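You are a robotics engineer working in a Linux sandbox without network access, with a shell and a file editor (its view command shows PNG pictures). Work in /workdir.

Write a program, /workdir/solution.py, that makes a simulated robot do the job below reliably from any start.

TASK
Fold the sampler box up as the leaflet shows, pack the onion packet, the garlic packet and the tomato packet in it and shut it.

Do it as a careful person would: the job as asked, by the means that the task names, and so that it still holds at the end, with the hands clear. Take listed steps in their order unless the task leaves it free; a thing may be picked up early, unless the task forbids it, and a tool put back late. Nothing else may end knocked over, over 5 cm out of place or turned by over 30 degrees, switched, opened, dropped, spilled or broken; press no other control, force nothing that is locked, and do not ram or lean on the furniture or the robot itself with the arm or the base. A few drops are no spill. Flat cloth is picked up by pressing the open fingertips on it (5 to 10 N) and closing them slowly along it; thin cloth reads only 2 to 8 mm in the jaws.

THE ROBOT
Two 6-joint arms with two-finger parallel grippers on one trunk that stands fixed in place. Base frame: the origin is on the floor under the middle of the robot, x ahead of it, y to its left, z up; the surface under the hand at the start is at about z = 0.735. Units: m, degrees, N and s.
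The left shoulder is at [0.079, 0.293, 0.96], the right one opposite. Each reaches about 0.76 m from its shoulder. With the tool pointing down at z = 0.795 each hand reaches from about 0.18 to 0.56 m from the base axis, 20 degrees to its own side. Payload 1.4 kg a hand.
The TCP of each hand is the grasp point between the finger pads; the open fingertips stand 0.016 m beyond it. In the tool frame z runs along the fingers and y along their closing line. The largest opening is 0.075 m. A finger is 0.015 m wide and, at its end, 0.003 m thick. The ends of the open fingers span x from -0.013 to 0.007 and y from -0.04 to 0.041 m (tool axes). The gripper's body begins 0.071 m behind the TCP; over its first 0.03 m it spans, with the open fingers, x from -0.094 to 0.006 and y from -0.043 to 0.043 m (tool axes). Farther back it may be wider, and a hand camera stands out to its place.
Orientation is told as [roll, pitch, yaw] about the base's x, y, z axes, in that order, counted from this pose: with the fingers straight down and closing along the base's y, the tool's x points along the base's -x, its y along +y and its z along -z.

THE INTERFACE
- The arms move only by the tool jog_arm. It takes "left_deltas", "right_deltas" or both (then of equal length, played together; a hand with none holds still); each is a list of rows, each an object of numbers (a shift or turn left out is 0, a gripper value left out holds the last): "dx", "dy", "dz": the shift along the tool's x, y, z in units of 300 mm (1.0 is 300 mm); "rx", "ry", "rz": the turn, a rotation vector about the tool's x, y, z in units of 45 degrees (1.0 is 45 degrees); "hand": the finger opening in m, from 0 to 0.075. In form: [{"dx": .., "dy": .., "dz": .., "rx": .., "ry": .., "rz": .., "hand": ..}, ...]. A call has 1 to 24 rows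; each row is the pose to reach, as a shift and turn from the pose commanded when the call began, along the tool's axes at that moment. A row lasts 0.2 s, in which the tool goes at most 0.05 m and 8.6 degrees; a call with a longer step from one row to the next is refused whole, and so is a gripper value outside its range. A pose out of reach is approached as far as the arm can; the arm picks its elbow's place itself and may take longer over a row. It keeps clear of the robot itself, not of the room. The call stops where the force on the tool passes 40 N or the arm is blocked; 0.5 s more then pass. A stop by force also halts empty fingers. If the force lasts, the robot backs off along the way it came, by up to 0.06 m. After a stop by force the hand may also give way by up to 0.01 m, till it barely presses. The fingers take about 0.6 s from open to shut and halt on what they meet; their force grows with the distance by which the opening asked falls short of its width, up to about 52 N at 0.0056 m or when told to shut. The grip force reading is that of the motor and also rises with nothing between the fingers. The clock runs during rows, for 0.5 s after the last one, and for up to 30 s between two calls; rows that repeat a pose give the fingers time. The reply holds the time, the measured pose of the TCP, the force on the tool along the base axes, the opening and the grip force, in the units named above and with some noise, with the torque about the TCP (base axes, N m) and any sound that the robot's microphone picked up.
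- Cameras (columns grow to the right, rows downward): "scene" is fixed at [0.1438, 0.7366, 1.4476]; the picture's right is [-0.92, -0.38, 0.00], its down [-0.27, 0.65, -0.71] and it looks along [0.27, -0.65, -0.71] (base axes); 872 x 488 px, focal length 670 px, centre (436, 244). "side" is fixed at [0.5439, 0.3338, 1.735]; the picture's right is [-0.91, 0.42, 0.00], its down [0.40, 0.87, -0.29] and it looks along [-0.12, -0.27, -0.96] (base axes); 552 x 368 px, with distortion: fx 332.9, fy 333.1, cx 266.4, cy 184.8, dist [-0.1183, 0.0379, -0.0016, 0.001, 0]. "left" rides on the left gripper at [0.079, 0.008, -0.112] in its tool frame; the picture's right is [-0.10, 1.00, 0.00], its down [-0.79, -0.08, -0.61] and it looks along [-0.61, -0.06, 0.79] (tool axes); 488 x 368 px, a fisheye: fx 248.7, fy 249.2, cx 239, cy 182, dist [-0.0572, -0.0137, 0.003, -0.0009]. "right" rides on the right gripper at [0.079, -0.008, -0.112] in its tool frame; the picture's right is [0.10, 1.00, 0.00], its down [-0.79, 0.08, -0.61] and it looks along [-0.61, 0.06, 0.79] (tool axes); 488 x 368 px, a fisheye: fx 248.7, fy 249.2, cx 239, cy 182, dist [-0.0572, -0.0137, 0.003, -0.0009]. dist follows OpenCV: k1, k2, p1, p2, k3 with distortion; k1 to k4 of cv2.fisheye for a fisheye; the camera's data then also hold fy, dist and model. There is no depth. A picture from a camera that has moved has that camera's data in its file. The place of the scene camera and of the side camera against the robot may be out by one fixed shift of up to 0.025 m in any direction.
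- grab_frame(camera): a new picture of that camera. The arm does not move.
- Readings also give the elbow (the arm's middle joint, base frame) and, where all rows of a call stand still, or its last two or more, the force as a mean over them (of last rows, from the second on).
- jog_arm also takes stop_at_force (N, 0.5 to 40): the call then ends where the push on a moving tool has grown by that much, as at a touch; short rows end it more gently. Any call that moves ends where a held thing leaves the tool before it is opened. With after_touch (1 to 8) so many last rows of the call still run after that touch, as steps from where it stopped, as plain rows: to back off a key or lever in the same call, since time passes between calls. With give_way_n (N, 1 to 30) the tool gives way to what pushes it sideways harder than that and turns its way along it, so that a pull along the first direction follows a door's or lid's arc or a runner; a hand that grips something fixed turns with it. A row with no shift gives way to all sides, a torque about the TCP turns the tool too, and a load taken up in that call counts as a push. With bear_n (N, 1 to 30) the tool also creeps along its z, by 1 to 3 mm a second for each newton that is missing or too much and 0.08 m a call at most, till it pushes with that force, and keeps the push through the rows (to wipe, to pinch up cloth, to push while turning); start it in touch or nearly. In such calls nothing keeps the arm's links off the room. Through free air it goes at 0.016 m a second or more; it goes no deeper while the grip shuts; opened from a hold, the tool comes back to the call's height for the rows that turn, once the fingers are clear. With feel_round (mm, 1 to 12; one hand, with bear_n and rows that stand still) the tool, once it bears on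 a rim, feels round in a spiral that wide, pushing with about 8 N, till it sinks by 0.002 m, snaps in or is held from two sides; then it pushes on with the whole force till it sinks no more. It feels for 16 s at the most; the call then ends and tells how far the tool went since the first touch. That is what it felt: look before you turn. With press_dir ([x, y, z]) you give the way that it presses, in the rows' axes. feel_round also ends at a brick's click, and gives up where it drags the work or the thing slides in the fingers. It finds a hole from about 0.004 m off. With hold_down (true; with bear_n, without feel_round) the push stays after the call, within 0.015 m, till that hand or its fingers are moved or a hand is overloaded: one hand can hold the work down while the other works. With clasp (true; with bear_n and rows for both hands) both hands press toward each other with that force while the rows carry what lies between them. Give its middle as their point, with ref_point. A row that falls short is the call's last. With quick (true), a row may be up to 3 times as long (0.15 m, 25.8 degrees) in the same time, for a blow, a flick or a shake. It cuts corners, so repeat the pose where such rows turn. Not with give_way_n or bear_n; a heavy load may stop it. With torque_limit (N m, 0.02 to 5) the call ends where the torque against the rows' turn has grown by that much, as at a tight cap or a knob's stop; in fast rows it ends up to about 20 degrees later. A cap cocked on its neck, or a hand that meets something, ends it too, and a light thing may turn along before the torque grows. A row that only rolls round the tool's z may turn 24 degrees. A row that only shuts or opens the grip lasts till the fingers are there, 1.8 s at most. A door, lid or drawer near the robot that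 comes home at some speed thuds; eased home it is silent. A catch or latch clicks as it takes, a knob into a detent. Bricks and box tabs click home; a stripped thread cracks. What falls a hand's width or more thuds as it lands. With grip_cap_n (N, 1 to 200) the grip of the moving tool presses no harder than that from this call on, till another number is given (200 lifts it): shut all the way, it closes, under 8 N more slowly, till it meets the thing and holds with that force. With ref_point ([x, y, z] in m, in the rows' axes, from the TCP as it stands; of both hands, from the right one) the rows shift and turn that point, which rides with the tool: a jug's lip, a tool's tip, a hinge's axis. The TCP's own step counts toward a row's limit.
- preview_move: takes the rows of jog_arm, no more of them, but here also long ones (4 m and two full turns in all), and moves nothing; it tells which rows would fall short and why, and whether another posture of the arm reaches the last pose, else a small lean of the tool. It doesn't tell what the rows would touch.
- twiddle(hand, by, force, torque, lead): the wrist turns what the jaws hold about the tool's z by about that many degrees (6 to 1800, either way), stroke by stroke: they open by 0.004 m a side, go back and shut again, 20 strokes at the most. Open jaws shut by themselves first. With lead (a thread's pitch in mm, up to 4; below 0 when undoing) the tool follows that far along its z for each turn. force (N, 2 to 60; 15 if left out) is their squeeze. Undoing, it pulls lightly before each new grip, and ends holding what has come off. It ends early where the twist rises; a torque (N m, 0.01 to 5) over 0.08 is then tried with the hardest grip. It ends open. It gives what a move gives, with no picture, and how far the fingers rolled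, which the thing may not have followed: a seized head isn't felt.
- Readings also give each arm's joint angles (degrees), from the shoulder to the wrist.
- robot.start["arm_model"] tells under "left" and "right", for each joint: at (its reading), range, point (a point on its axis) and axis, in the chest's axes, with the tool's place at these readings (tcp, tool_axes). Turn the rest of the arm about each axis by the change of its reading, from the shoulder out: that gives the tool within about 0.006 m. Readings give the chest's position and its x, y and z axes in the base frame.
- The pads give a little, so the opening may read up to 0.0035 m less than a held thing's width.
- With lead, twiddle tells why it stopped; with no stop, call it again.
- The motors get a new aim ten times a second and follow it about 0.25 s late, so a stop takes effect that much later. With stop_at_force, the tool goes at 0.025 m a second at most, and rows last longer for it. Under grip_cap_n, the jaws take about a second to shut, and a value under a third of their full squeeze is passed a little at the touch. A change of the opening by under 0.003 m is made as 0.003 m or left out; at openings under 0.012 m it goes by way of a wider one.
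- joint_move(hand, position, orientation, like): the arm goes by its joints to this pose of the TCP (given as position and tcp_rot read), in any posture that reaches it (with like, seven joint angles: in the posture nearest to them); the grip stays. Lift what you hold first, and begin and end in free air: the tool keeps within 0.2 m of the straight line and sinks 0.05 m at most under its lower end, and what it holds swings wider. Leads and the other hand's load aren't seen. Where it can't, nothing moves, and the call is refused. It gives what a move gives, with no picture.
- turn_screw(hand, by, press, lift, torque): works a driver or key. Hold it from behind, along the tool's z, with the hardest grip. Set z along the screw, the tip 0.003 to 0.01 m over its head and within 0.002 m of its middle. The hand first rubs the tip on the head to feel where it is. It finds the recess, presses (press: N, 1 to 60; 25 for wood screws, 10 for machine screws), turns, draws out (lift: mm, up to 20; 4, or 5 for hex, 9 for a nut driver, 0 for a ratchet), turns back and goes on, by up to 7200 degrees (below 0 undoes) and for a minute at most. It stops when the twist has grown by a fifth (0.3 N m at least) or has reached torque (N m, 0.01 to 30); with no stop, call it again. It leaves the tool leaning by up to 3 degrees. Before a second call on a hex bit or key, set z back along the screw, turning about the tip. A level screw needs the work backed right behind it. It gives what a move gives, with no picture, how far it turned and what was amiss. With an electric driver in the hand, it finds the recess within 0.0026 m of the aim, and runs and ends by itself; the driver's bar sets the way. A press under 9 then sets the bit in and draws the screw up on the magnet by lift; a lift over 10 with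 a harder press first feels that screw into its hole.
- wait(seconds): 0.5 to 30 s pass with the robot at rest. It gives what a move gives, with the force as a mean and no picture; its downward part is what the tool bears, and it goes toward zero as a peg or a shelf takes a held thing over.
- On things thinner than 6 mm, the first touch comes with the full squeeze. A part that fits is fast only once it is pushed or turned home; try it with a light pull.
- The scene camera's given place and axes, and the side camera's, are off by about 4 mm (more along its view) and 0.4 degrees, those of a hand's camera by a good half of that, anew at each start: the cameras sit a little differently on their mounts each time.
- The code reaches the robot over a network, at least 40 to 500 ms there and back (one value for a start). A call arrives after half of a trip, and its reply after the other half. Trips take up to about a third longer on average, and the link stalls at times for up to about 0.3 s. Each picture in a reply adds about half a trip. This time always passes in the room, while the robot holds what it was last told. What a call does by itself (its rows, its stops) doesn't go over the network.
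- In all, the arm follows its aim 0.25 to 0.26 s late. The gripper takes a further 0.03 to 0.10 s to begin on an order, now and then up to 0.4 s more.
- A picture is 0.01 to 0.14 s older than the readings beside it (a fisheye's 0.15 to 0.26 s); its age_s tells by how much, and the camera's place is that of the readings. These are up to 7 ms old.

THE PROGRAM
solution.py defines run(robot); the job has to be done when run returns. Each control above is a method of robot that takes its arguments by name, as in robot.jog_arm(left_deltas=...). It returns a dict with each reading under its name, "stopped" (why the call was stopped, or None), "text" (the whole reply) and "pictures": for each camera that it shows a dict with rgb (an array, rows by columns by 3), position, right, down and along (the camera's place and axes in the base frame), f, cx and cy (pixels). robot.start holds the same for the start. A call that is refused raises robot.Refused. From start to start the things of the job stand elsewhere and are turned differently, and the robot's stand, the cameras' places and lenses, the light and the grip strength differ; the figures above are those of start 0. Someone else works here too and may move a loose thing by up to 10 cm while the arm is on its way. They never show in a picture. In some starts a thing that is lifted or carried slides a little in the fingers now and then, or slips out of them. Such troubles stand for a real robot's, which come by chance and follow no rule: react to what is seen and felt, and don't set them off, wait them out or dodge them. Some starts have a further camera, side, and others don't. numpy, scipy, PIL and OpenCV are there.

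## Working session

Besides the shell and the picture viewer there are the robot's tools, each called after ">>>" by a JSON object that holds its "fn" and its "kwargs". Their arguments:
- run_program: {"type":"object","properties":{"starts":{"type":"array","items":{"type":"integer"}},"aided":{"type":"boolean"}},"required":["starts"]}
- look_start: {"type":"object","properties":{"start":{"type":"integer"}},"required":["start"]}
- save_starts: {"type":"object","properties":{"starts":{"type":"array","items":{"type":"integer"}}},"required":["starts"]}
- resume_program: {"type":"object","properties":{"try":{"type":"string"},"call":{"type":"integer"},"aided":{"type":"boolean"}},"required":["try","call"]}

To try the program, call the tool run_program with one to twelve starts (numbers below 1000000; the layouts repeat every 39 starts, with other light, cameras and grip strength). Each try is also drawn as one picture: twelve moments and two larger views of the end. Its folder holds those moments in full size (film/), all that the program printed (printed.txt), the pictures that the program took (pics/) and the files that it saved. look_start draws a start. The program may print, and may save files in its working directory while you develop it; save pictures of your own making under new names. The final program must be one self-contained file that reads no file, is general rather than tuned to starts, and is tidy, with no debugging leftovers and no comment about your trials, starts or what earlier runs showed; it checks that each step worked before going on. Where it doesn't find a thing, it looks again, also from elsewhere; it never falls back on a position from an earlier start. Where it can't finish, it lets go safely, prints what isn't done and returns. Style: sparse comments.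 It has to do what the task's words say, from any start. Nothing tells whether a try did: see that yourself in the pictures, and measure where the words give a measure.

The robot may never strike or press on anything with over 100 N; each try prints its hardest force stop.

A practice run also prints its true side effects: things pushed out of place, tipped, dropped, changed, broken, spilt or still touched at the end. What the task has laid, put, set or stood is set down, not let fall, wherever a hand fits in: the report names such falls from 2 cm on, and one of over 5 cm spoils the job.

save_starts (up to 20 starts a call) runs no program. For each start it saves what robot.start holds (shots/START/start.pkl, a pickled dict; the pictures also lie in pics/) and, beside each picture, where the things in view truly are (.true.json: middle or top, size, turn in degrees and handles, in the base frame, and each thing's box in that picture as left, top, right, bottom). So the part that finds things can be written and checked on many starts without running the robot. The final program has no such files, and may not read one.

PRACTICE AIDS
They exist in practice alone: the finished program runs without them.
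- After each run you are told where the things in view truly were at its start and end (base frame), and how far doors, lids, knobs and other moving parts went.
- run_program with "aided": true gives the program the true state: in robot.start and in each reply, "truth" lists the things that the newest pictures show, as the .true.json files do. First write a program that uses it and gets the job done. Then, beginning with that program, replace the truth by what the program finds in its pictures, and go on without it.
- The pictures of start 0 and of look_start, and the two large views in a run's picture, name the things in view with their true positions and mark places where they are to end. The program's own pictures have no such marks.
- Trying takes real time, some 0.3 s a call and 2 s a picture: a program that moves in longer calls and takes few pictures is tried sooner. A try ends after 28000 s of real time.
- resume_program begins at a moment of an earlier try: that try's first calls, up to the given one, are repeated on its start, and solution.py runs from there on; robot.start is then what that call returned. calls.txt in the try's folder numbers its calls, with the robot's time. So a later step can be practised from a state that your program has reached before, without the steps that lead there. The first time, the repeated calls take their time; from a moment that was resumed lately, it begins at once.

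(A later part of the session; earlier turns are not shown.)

```bash
cd /workdir/dev; cat b_box.py
```

```text
# ---------------------------------------------------------------- the box

HALF = 0.0015
SIDES = {'left': -1, 'right': 1}


class Panel:
    """A convex piece of the blank. Box axes: x to its right side, y to its lid, origin in the floor's middle."""

    def __init__(self, outline, parent=None, hinge=(0, 0), out=(0, 1)):
        V = np.array(outline, float) / 1000
        if np.sum(V[:, 0] * np.roll(V[:, 1], -1) - V[:, 1] * np.roll(V[:, 0], -1)) < 0:
            V = V[::-1]
        self.V = np.c_[V, np.zeros(len(V))]
        self.normals = np.cross(unit(np.roll(self.V, -1, 0) - self.V), EZ)
        self.bounds = (self.normals * self.V).sum(1)
        self.parent, self.hinge, self.out = parent, mm(*hinge, 0), np.array([*out, 0.0])
        self.axis = np.cross(self.out, EZ)
        self.depth = ((self.V - self.hinge) @ self.out).max()
        points, normals = [], []
        for a, b, n in zip(self.V, np.roll(self.V, -1, 0), self.normals):
            count = int(np.linalg.norm(b - a) / 0.005)
            points += [a + (b - a) * (k + 0.5) / count for k in range(count)]
            normals += [n] * count
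        self.rim, self.rim_normals = np.array(points), np.array(normals)
        grid = np.mgrid[-0.15:0.15:0.012, -0.18:0.29:0.012, 0:1].reshape(3, -1).T
        self.cloud = np.vstack([self.V, self.rim, grid[self.outside(grid) < -0.004]])

    def outside(self, P):
        return (P @ self.normals.T - self.bounds).max(-1)


def both(half):
    return half + [(-x, y) for x, y in half[::-1]]


def blank():
    panels = {
        'floor': Panel(both([(96.5, -69), (96.5, 69)])),
        'front wall': Panel(both([(96.5, -116), (96.5, -69)]), 'floor', (0, -69), (0, -1)),
        'wall top': Panel(both([(94, -123), (94, -116)]), 'front wall', (0, -116), (0, -1)),
        'inner wall': Panel(both([(91, -168), (93.5, -123)]), 'wall top', (0, -123), (0, -1)),
        'back wall': Panel(both([(96.5, 69), (96.5, 116)]), 'floor', (0, 69)),
        'lid': Panel(both([(92.3, 116), (92.3, 244)]), 'back wall', (0, 116)),
        'lid flap': Panel(both([(86.5, 244), (76, 282.5)]), 'lid', (0, 244)),
    }
    for side, s in SIDES.items():
        def add(name, outline, parent, hinge, out):
            panels[side + name] = Panel([(s * x, y) for x, y in outline], parent, (s * hinge[0], hinge[1]), (s * out[0], out[1]))
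        add(' side', [(96.5, -65.7), (143.5, -65.7), (143.5, 65.7), (96.5, 65.7)], 'floor', (96.5, 0), (1, 0))
        add(' front ear', [(99.5, -65.7), (141.5, -65.7), (141.5, -105), (131, -125), (99.5, -125)], side + ' side', (120, -65.7), (0, -1))
        add(' back ear', [(99.5, 65.7), (141.5, 65.7), (141.5, 99), (131, 119), (99.5, 119)], side + ' side', (120, 65.7), (0, 1))
        add(' lid wing', [(92.3, 237), (131, 221), (131, 165), (122, 147), (112, 135), (103, 127), (92.3, 122)], 'lid', (92.3, 190), (1, 0))
    return panels


PANELS = blank()
NAMES = list(PANELS)
RIM = np.vstack([p.rim for p in PANELS.values()])
RIM_NORMALS = np.vstack([p.rim_normals for p in PANELS.values()])
RIM_OWNER = np.concatenate([[i] * len(p.rim) for i, p in enumerate(PANELS.values())])
TABS = (np.abs(np.abs(RIM[:, 0]) - 0.0525) < 0.018) & (RIM[:, 1] < -0.1679)
RIM[TABS, 1] -= 0.003


def lineage(name):
    return [] if name is None else [name] + lineage(PANELS[name].parent)


MOVED_BY = {n: np.array([n in lineage(m) for m in NAMES]) for n in NAMES}


class Box:
    """Where the box lies and how far each crease is bent, in degrees."""

    def __init__(self, T, angles=None):
        self.T, self.angles = T, dict(angles or dict.fromkeys(NAMES[1:], 0.0))
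        self.frames = {'floor': T}
        for name in NAMES[1:]:
            p = PANELS[name]
            self.frames[name] = self.frames[p.parent] @ about(p.hinge, p.axis, self.angles[name])
        self.stack = np.array([self.frames[n] for n in NAMES])

    @staticmethod
    def lying(x, y, yaw, angles=None):
        return Box(pose(rot(EZ, yaw), (x, y, TABLE + HALF)), angles)

    @property
    def place(self):
        return np.array([*self.T[:2, 3], np.degrees(np.arctan2(self.T[1, 0], self.T[0, 0]))])

    def bent(self, changes):
        return Box(self.T, {**self.angles, **changes})

    def crease(self, name):
        """Axes at a crease, fixed to the parent: x along it, y out over the unbent panel, z up from it."""
        p = PANELS[name]
        return self.frames[p.parent] @ pose(np.column_stack([p.axis, p.out, EZ]), p.hinge)

    def cloud(self, names=NAMES):
        return np.vstack([carry(self.frames[n], PANELS[n].cloud) for n in names])

    def cast(self, eye, P):
        """How far beyond each point the ray from the eye meets each panel, inf for a miss."""
        rays = P - eye
        length = np.linalg.norm(rays, axis=1)
        hits = np.full((len(NAMES), len(P)), np.inf)
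        for i, name in enumerate(NAMES):
            F = self.frames[name]
            o, d = (eye - F[:3, 3]) @ F[:3, :3], rays @ F[:3, :3]
            s = -o[2] / np.where(np.abs(d[:, 2]) < 1e-9, 1e-9, d[:, 2])
            met = (s > 0) & (PANELS[name].outside(o + s[:, None] * d) < 0.0005)
            hits[i, met] = ((s - 1) * length)[met]
        return hits


# ---------------------------------------------------------------- seeing the box

class Edges:
    """The edges of the box that a camera should see, and what its picture has across them."""

    def __init__(self, cam, box, only=None):
        pick = np.ones(len(RIM), bool) if only is None else only[RIM_OWNER]
        owner, eye = RIM_OWNER[pick], cam.T[:3, 3]
        F = box.stack[owner]
        P = np.einsum('nij,nj->ni', F[:, :3, :3], RIM[pick]) + F[:, :3, 3]
        out, face = np.einsum('nij,nj->ni', F[:, :3, :3], RIM_NORMALS[pick]), F[:, :3, 2]
        along = np.cross(face, out)
        across = unit(np.cross(along, P - eye))
        across *= np.sign((across * out).sum(1))[:, None]
        P = P + face * (HALF * np.sign((across * face).sum(1)))[:, None]
        far = np.linalg.norm(P - eye, axis=1)
        u = cam.project(P)
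        t = cam.project(P + along * 1e-3) - u
        n = unit(t[:, ::-1] * [1, -1])
        n *= np.sign(((cam.project(P + across * 1e-3) - u) * n).sum(1))[:, None]
        own = np.arange(len(NAMES))[:, None] == owner
        front = np.where(own, np.inf, box.cast(eye, P)).min(0)
        step = np.maximum(far * 3.5 / cam.lens['f'], 0.004)
        behind = np.where(own, np.inf, box.cast(eye, P + across * step[:, None])).min(0)
        stepped = (behind > 0.012) & (P[:, 2] > TABLE + 0.01)
        keep = (front > -0.004) & (np.isinf(behind) | stepped) & cam.inside(u)
        keep &= np.linalg.norm(t, axis=1) > 0.2 * cam.lens['f'] * 1e-3 / far
        self.cam, self.P, self.u, self.n = cam, P[keep], u[keep], n[keep]
        self.owner, self.free = owner[keep], np.isinf(behind)[keep]

    def search(self, reach):
        """For each edge point the offset in pixels of the best edge within reach, its strength, and if it is in view."""
        s = np.arange(-reach - 1.5, reach + 1.6, 0.5)
        at = self.u[:, None] + s[None, :, None] * self.n[:, None]
        warm, light = (map_coordinates(layer, [at[..., 1], at[..., 0]], order=1) for layer in self.cam.layers())
        clear = np.minimum(light[:, :-6], light[:, 6:]) > self.cam.dark
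        colour = (warm[:, 1:-5] - warm[:, 5:-1]) / 0.2
        shade = np.abs(light[:, 2:-4] - light[:, 4:-2]) / 0.1 * (np.minimum(warm[:, :-6], warm[:, 6:]) > self.cam.neutral + 0.25)
        response = np.where(self.free[:, None], colour, shade) * clear
        best = (response * (1 - 0.3 * (s[3:-3] / (reach + 1)) ** 2)).argmax(1)
        rows, k = np.arange(len(best)), np.clip(best, 1, response.shape[1] - 2)
        a, b, c = response[rows, k - 1], response[rows, k], response[rows, k + 1]
        fine = np.clip(0.5 * (a - c) / np.minimum(a - 2 * b + c, -1e-6), -1, 1)
        return s[3:-3][k] + 0.5 * fine, response[rows, best], clear[:, clear.shape[1] // 2]

    def rates(self):
        """Pixels across each edge per metre of motion of its point."""
        return np.stack([((self.cam.project(self.P + e * 1e-4) - self.u) * self.n).sum(1) / 1e-4 for e in np.eye(3)], 1)


def support(cams, box, only=None, reach=1.5):
    """Evidence for a state of the box: edges found where they should be, less those missing in plain view."""
    found = seen = 0
    for cam in cams:
        edges = Edges(cam, box, only)
        if len(edges.u):
            _, strength, clear = edges.search(reach)
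            weight = np.where(edges.free, 1, 0.6) * clear
            found, seen = found + (weight * np.clip(strength, 0, 1)).sum(), seen + weight.sum()
    return found, seen


def fit(cams, box, loose=(), reaches=(8, 5, 3, 2), sway=(0.002, 0.007), arms=(), slide=0.02):
    """Refine the box's place and its loose creases, and the joint offsets and camera seats of `arms`.
    Each hand camera may also be out by about `sway` (m, rad). Gives the box and the edge points that agree."""
    n = 3 + len(loose)
    spread = [slide, slide, slide * 6] + [0.2] * len(loose)
    for cam in cams:
        spread += np.repeat((0.015, 0.007) if cam.arm is None and arms else sway, 3).tolist()
    spread += ([0.03] * 6 + [0.002] * 3 + [0.004] * 3) * len(arms)
    prior, total, agree = 1 / np.array(spread) ** 2, np.zeros(len(spread)), np.zeros(len(NAMES))
    twists, first = np.zeros((len(cams), 6, len(prior))), n + 6 * len(cams)
    for i, cam in enumerate(cams):
        twists[i, :, n + 6 * i:n + 6 * i + 6] = np.eye(6)
        if cam.arm in arms:
            (T, J), k = cam.arm.fk(cam.q + cam.arm.offset, True), first + 12 * arms.index(cam.arm)
            R = T[:3, :3]
            twists[i, :, k:k + 12] = np.c_[J, np.block([[R, R @ skew(cam.mount[:3, 3])], [0 * R, R]])]
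    for reach in reaches:
        rows, offsets, weights, owners = [], [], [], []
        for cam, twist in zip(cams, twists):
            edges = Edges(cam, box)
            if not len(edges.u):
                continue
            offset, strength, _ = edges.search(reach)
            g = edges.rates()
            A = -np.c_[g, np.cross(edges.P - cam.pivot(), g)] @ twist
            A[:, :2], A[:, 2] = g[:, :2], (g * np.cross(EZ, edges.P - box.T[:3, 3])).sum(1)
            for k, name in enumerate(loose):
                C = box.crease(name)
                A[:, 3 + k] = (g * np.cross(C[:3, 0], edges.P - C[:3, 3])).sum(1) * MOVED_BY[name][edges.owner]
            rows.append(A)
            offsets.append(offset)
            weights.append((strength > 0.5) * np.where(edges.free, 1, 0.25))
            owners.append(edges.owner)
        if not rows:
            break
        A, y, w0, owner = np.vstack(rows), np.concatenate(offsets), np.concatenate(weights), np.concatenate(owners)
        w = w0
        for scale in np.geomspace(reach, max(0.7, reach / 5), 6):
            x = np.linalg.solve(A.T @ (A * w[:, None]) + np.diag(prior), A.T @ (w * y) - prior * total)
            w = w0 / (1 + ((y - A @ x) / scale) ** 2) ** 2
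        total += x
        agree = np.bincount(owner[w > 0.3 * w0 + 1e-9], minlength=len(NAMES))
        angles = {**box.angles, **{name: box.angles[name] + np.degrees(x[3 + k]) for k, name in enumerate(loose)}}
        box = Box.lying(*(box.place + [x[0], x[1], np.degrees(x[2])]), angles)
        for cam, twist in zip(cams, twists):
            d, p = twist @ x, cam.pivot()
            cam.T = pose(expm(d[3:]), p + d[:3] - expm(d[3:]) @ p) @ cam.T
    for i, arm in enumerate(arms):
        d = total[first + 12 * i:first + 12 * i + 12]
        p = next(cam.mount[:3, 3] for cam in cams if cam.arm is arm)
        arm.offset, arm.seat = arm.offset + d[:6], pose(expm(d[9:]), p + d[6:9] - expm(d[9:]) @ p) @ arm.seat
    return box, agree


def sweep(cams, box, name, low, high, step=2.5):
    """The angle of one crease that the pictures bear out best, and the evidence for it."""
    scores = []
    for angle in np.arange(low, high + 0.1, step):
        found, seen = support(cams, box.bent({name: angle}), MOVED_BY[name], 2)
        scores.append((found - 0.45 * seen, angle))
    score, angle = max(scores)
    return float(angle), score


class Plan:
    """The table top as seen from above, 4 mm to the cell."""
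    CELL, X0, Y0 = 0.004, -0.05, -0.75
    X, Y = np.meshgrid(X0 + CELL * np.arange(260), Y0 + CELL * np.arange(400), indexing='ij')

    @classmethod
    def view(cls, cam, height=HALF):
        u = cam.project(np.stack([cls.X, cls.Y, np.full_like(cls.X, TABLE + height)], -1)).astype(np.float32)
        warm, light = (cv2.remap(layer, u[..., 0], u[..., 1], cv2.INTER_LINEAR) for layer in cam.layers())
        return warm - cam.neutral, cam.inside(u) & (light > cam.dark)

    @classmethod
    def cells(cls, P):
        return (np.asarray(P)[..., :2] - [cls.X0, cls.Y0]) / cls.CELL


def locate(cams, box, yaws, radius):
    """Coarse search for the card's outline within a radius of where the box is thought to be."""
    maps = []
    for cam in cams:
        warm, valid = Plan.view(cam)
        maps.append(np.pad(np.clip((warm - 0.33) / 0.12, -1, 1) * valid, 90).astype(np.float32))
    near = np.hypot(Plan.X - box.T[0, 3], Plan.Y - box.T[1, 3]) < radius
    best = (-np.inf, box)
    for yaw in yaws:
        turned, score = Box.lying(*box.place[:2], yaw, box.angles), 0
        for cam, brown in zip(cams, maps):
            eye, shape = cam.T[:3, 3], np.zeros((181, 181), np.uint8)
            for name in NAMES:
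                V = carry(turned.frames[name], PANELS[name].V)
                V = eye + (V - eye) * ((eye[2] - TABLE) / np.maximum(eye[2] - V[:, 2], 0.03))[:, None]
                cv2.fillConvexPoly(shape, np.int32(((V - turned.T[:3, 3])[:, 1::-1] / Plan.CELL + 90) * 16), 1, shift=4)
            ring = cv2.dilate(shape, np.ones((11, 11), np.uint8)) - shape
            score = score + cv2.matchTemplate(brown, shape.astype(np.float32) - 1.5 * ring.astype(np.float32), cv2.TM_CCORR) / shape.sum()
        i = np.unravel_index(np.where(near, score, -9).argmax(), near.shape)
        if score[i] > best[0]:
            best = (score[i], Box.lying(Plan.X[i], Plan.Y[i], yaw, box.angles))
    return best[1], best[0]
```

```bash
cd /workdir/dev; cat c_reach.py d_moves.py
```

```text
# ---------------------------------------------------------------- reach and clearance

WRIST = mm(-43.7, 0, -166.5)
BODY = np.array([(-18, 22, -88, 28), (-18, -22, -88, 28), (-70, 22, -88, 30), (-70, -22, -88, 30), (-44, 0, -118, 36),
                 (-44, 0, -160, 38), (8, 0, -128, 16), (34, 0, -126, 15), (58, 0, -124, 15), (85, 0, -122, 23)]) / 1000
ARM_RADII = np.array([45, 45, 50, 42, 42, 42, 47, 45, 44]) / 1000
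STAND_FRONT, STAND_TOP = 0.162, 0.9


@lru_cache(maxsize=256)
def skin(jaw, finger=0):
    """Points on one finger (1 or -1, by its side in y) or on both, in tool axes."""
    z = np.r_[16:-14:-2.0, -14:-67:-4.0]
    back, thick = np.interp(z, [-60, -42, 16], [-94, -55, -6]), np.interp(z, [-65, -15, 16], [25, 8, 3])
    return np.vstack([np.c_[7 + (back - 7) * u, s * (500 * jaw + thick * v), z]
                      for s in ([finger] if finger else [-1, 1]) for u, v in ((0, 0), (0, 1), (0.5, 1), (1, 1), (1, 0))]) / 1000


def balls(jaw):
    """The hand as spheres: centres in tool axes, and radii."""
    finger = np.array([(0, 2, 8, 9), (-8, 3, -9, 16), (-19, 7, -33, 24), (-16, 12, -58, 24), (-58, 12, -56, 27)]) / 1000
    return np.vstack([BODY, finger + [0, jaw / 2, 0, 0], finger * [1, -1, 1, 1] - [0, jaw / 2, 0, 0]])


def posture(arm, T):
    """Closed-form joint angles for tool poses T[..., 4, 4], the degrees to spare, and sphere centres along the arm."""
    side = 1 if arm.name == 'right' else -1
    X, Z, W = T[..., :3, 0], T[..., :3, 2], T[..., :3, 3] + T[..., :3, :3] @ WRIST
    foot = np.array([*arm.points[0, :2], arm.points[1, 2]])
    azimuth = np.arctan2(W[..., 1] - foot[1], W[..., 0] - foot[0])
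    u = np.stack([np.cos(azimuth), np.sin(azimuth), 0 * azimuth], -1)

    def towards(angle):
        return u * np.sin(angle)[..., None] + EZ * np.cos(angle)[..., None]
    pitch = np.arctan2((Z * u).sum(-1), Z[..., 2]) % (2 * np.pi)
    swing = np.arccos(np.clip(side * (Z * np.cross(EZ, u)).sum(-1), -1, 1))
    n = towards(pitch - np.pi / 2)
    roll = side * np.arctan2(-(np.cross(n, X) * Z).sum(-1), -(n * X).sum(-1))
    S, K = foot + 0.02 * u, W - 0.0739 * towards(pitch)
    r, h = ((K - S) * u).sum(-1), (K - S)[..., 2]
    a, b = 0.264, 0.2522
    cos = (r * r + h * h - a * a - b * b) / (2 * a * b)
    bend = np.arccos(np.clip(cos, -1, 1))
    lift = np.arctan2(r, h) - np.arctan2(b * np.sin(bend), a + b * np.cos(bend))
    elbow = bend + np.radians(13.76)
    q = np.stack([side * azimuth, lift, elbow, pitch - lift - elbow, swing, roll], -1)
    spare = np.degrees(np.minimum(q - arm.limits[:, 0], arm.limits[:, 1] - q).min(-1))
    spare = np.minimum(spare, np.degrees(bend) - 22 - 100 * np.maximum(cos - 1, 0))
    spare = np.minimum(spare, 68 - np.abs(np.degrees(swing) - 90))
    E = S + a * towards(lift)
    chain = [S + (E - S) * k / 3 for k in (1, 2, 3)] + [E + (K - E) * k / 4 for k in (1, 2, 3, 4)] + [W, W + 0.05 * n]
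    return q, spare, np.stack(chain, -2)


def limb(arm, T, jaw):
    """Degrees to spare, and spheres (x, y, z, radius) that cover the arm and its hand, for poses T[..., 4, 4]."""
    _, spare, chain = posture(arm, T)
    hand = balls(jaw)
    centres = np.concatenate([chain, hand[:, :3] @ np.swapaxes(T[..., :3, :3], -1, -2) + T[..., None, :3, 3]], -2)
    radii = np.broadcast_to(np.r_[ARM_RADII, hand[:, 3]], centres.shape[:-1])
    stand = (np.maximum(centres[..., 0] - STAND_FRONT, centres[..., 2] - STAND_TOP) - radii)[..., 6:].min(-1)
    return np.minimum(spare, 4 + 800 * stand), np.concatenate([centres, radii[..., None]], -1)


def commanded(arm, way):
    """The pose that has to be asked for to exert a Way's force."""
    q = posture(arm, way.T)[0]
    return arm.fk(q + arm.sag(q, way.wrench)) if way.wrench.any() else way.T


def apart(A, B):
    """Least distance between two sets of spheres."""
    a, b = A[..., :3], B[..., :3]
    square = (a * a).sum(-1)[..., :, None] + (b * b).sum(-1)[..., None, :] - 2 * a @ np.swapaxes(b, -1, -2)
    return (np.sqrt(np.maximum(square, 0)) - A[..., :, None, 3] - B[..., None, :, 3]).min((-1, -2))


def off_card(box, P, radii=0, skip=()):
    """Least distance of points P[..., n, 3] from the box's panels."""
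    best = np.full(P.shape[:-2], 1.0)
    for name in NAMES:
        if name not in skip:
            F = box.frames[name]
            local = (P - F[:3, 3]) @ F[:3, :3]
            d = np.hypot(np.maximum(PANELS[name].outside(local), 0), local[..., 2]) - HALF - radii
            best = np.minimum(best, d.min(-1))
    return best


def hand_off_card(box, T, jaw, skip=(), touch=()):
    """Clearance of a hand from the card. The fingers may meet the panels in `touch`, nothing counts against `skip`."""
    def placed(P):
        return P @ np.swapaxes(T[..., :3, :3], -1, -2) + T[..., None, :3, 3]
    return np.minimum(off_card(box, placed(skin(jaw)), 0.001, (*skip, *touch)), off_card(box, placed(BODY[:, :3]), BODY[:, 3], skip))


# ---------------------------------------------------------------- strokes

def leaning(frame, yaw, out=0, side=0):
    """Tool axes for fingers that point down a frame's z, with the hand leaning toward its y and its x."""
    turn = np.radians(yaw)
    return frame[:3, :3] @ axes([-np.tan(np.radians(side)), -np.tan(np.radians(out)), -1], [np.cos(turn), np.sin(turn), 0])


def tipped(R, point, local=TIP):
    return pose(R, point - R @ local)


def standing(R, point, jaw=0.0):
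    """Tool pose with the fingertips over a point and the lowest of them at its height."""
    T = tipped(R, point)
    return shifted(T, EZ * (point[2] - carry(T, skin(jaw))[:, 2].min()))


def fingertip(jaw, finger):
    return TIP + EY * finger * jaw / 2


def against(box, name, R, aim, jaw=0.0, finger=0):
    """Tool pose with the fingertip near `aim` and the finger just touching a panel's outer face; the point of touch."""
    F, T, S = box.frames[name], tipped(R, aim, fingertip(jaw, finger)), skin(jaw, finger)
    P = carry(inv(F) @ T, S)
    depth = np.where(PANELS[name].outside(P) < 0.001, P[:, 2], -1)
    if depth.max() == -1:
        return shifted(T, -F[:3, 2] * HALF), fingertip(jaw, finger)
    return shifted(T, -F[:3, 2] * (HALF + depth.max())), S[depth > depth.max() - 0.001].mean(0)


def radial(C, angle):
    """Along a panel bent by that angle at crease C, and the way that it moves."""
    c, s = np.cos(np.radians(angle)), np.sin(np.radians(angle))
    return C[:3, :3] @ [0, c, s], C[:3, :3] @ [0, -s, c]


def pry(box, name, R, spot, depth, torque, jaw=0.075):
    """Press a finger's pad on a lying panel's edge toward its crease, and lift the edge by friction."""
    C = box.crease(name)
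    finger = int(np.sign(R[:, 1] @ C[:3, 1]))
    root, tip = carry(C, [spot, 0, 0]), fingertip(jaw, finger)
    floor, lift = TABLE - (skin(jaw, finger) @ R[2]).min(), torque / depth

    def way(angle, beyond, inward, upward, speed=None):
        e, _ = radial(C, angle)
        T = tipped(R, root + e * (depth + beyond), tip)
        T[2, 3] = floor + depth * e[2]
        return Way(T, jaw, upward * EZ - inward * C[:3, 1], box.bent({name: angle}), tip, speed)
    down = way(0, 0.008, 0, -2.5, 0.015)
    ways = [down.free(0.006 * EZ), down, way(0, 0, 2, -3, 0.025), way(0, 0, 12, -3)]
    return ways + [way(a, 0, h, v * lift) for a, h, v in ((3, 12, 0.5), (12, 12, 0.9), (21, 11, 0.5), (30, 8, 0.2), (40, 4, 0.2))]


def pushing(box, name, R, spot, radius, force, jaw=0.0, finger=0):
    """A finger against a panel's outer face, that far from its crease."""
    C = box.crease(name)
    e, m = radial(C, box.angles[name])
    T, at = against(box, name, R, carry(C, [spot, 0, 0]) + e * radius, jaw, finger)
    return Way(T, jaw, m * force, box, at)


class Nip:
    """One fingertip stands on the card behind a crease while the other finger draws the panel up toward it."""

    def __init__(self, box, name, R, spot, stand):
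        self.box, self.name, self.R, self.stand = box, name, R, stand
        self.C = box.crease(name)
        self.finger, self.foot = -int(np.sign(R[:, 1] @ self.C[:3, 1])), carry(self.C, [spot, -stand, HALF])

    def way(self, jaw, lean, angle, down, inward=0, lift=0, **more):
        jaw = round(min(jaw, 0.075), 4)
        tip = fingertip(jaw, self.finger)
        T = tipped(rot(self.C[:3, 0], lean) @ self.R, self.foot, tip)
        T[2, 3] += self.foot[2] - carry(T, skin(jaw, self.finger))[:, 2].min()
        force = -down * EZ - inward * self.C[:3, 1]
        return Way(T, jaw, force, self.box.bent({self.name: angle}), tip, torque=self.C[:3, 0] * lift * jaw, **more)

    def land(self, lean, lift):
        angle = self.box.angles[self.name]
        first = self.way(0.075, lean, angle, 3, 0, lift, speed=0.015)
        return [first.free(0.006 * EZ), first, self.way(0.075, lean, angle, 14, 0, 1.5 * lift)]


def break_crease(box, name, R, spot):
    """A lying panel is caught by its edge, and rises as the hand leans over."""
    depth, lift = PANELS[name].depth, 7 if name == 'lid flap' else 4.5
    nip = Nip(box, name, R, spot, 0.066 - depth)
    ways = nip.land(-2.3, -2) + [nip.way(0.066, -2.6, 0, 23, 5, -3, shut=True)]
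    for angle, share in ((5, 0.6), (15, 1), (25, 0.8), (35, 0.3), (43, 0.1)):
        x, z = nip.stand + depth * np.cos(np.radians(angle)), depth * np.sin(np.radians(angle)) - 2 * HALF
        ways.append(nip.way(np.hypot(x, z), np.degrees(np.arctan2(z, x)), angle, 21, 5, share * lift, shut=True))
    return ways


def fold_over(box, name, R, spot, top):
    """The pad gets behind a raised panel, and the closing jaws lay it over."""
    depth, rest = PANELS[name].depth, np.radians(box.angles[name])
    first = np.interp(box.angles[name], [35, 80], [-0.04, 0.25])
    stand = min(0.05, (0.069 - depth * np.cos(rest - first)) / np.cos(first))
    last = np.arcsin(min(0.66, 0.021 / stand))
    nip, grasp = Nip(box, name, R, spot, stand), depth * np.sin(rest - first) - stand * np.sin(first)
    ways = nip.land(np.degrees(first), -1.0 * (first < 0))
    for lean in np.linspace(first, last, 5):
        across = np.arcsin(min(0.9, (grasp + stand * np.sin(lean)) / depth))
        ways.append(nip.way(stand * np.cos(lean) + depth * np.cos(across) - 0.001, np.degrees(lean), np.degrees(lean + across), 22, 3, 1))
    angle = np.radians(top)
    jaw = (HALF + stand * np.sin(angle) + 0.0035 * np.cos(angle)) / np.sin(angle - last)
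    return ways + [nip.way(jaw - 0.001, np.degrees(last), top, 21, 4)]


def raise_front(box, R, spot):
    finger = int(np.sign(R[:, 1] @ box.crease('front wall')[:3, 1]))
    ways = pry(box, 'front wall', R, spot, 0.099, 0.33)
    return ways + [pushing(box.bent({'front wall': a}), 'inner wall', R, spot, r, 2, 0.075, finger) for a, r in ((55, 0.04), (70, 0.035), (85, 0.035))]


def roll_front(box, R, spot):
    """The leading finger pushes the wall up and its top over; then the jaws close on both layers as they go down."""
    finger, reach = -int(np.sign(R[:, 1] @ box.crease('front wall')[:3, 1])), 0.035
    jaw, ways = reach + 0.01, []
    for front, top, force in ((25, 0, 0), (45, 0, 0), (60, 0, 1), (75, 0, 1.5), (90, 0, 2), (90, 15, 6), (90, 35, 4), (90, 55, 4), (90, 75, 4), (90, 90, 5)):
        bent = box.bent({'front wall': front, 'wall top': top})
        ways.append(pushing(bent, 'inner wall', R, spot, reach - 0.02 * (front < 50), force, jaw, finger))
    C = bent.crease('inner wall')
    for angle, force in ((15, 8), (30, 4.5), (45, 3.5), (60, 2.5), (75, 1), (88, 0)):
        e, m = radial(C, angle)
        point = carry(C, [spot, 0, 0]) + reach * e - HALF * m
        jaw = round((point @ box.T[:3, 1] - box.T[:3, 3] @ box.T[:3, 1]) + 0.0715, 4)
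        tip = fingertip(jaw, finger)
        ways.append(Way(tipped(R, point, tip), jaw, -force * EZ, bent.bent({'inner wall': angle}), tip, 0.025))
    return ways


def turn_ear(box, name, first, last, top):
    """The finger starts low and leaning back, lest it push the side over and dig the ear into the card."""
    side, ways = PANELS[name].parent, []
    for angle in np.linspace(-18, top, 13):
        bent = box.bent({name: angle, side: box.angles[side] + np.interp(angle, [-10, 10, 60, 130], [0, 8, 4, -3])})
        C = bent.crease(name)
        e, m = radial(C, angle)
        aim = C[:3, 3] + e * np.interp(angle, [40, 110], [PANELS[name].depth - 0.011, 0.038])
        aim += C[:3, 0] * (TABLE + np.interp(angle, [40, 110], [0.012, 0.019]) - aim[2]) / C[2, 0]
        R = blend(pose(first), pose(last), np.clip((angle - 40) / 80, 0, 1))[:3, :3]
        T, at = against(bent, name, R, aim)
        ways.append(Way(T, 0, m * np.interp(angle, [-5, 10, 150], [0, 1.2, 1.0]), bent if angle > 0 else box, at))
    return ways
```

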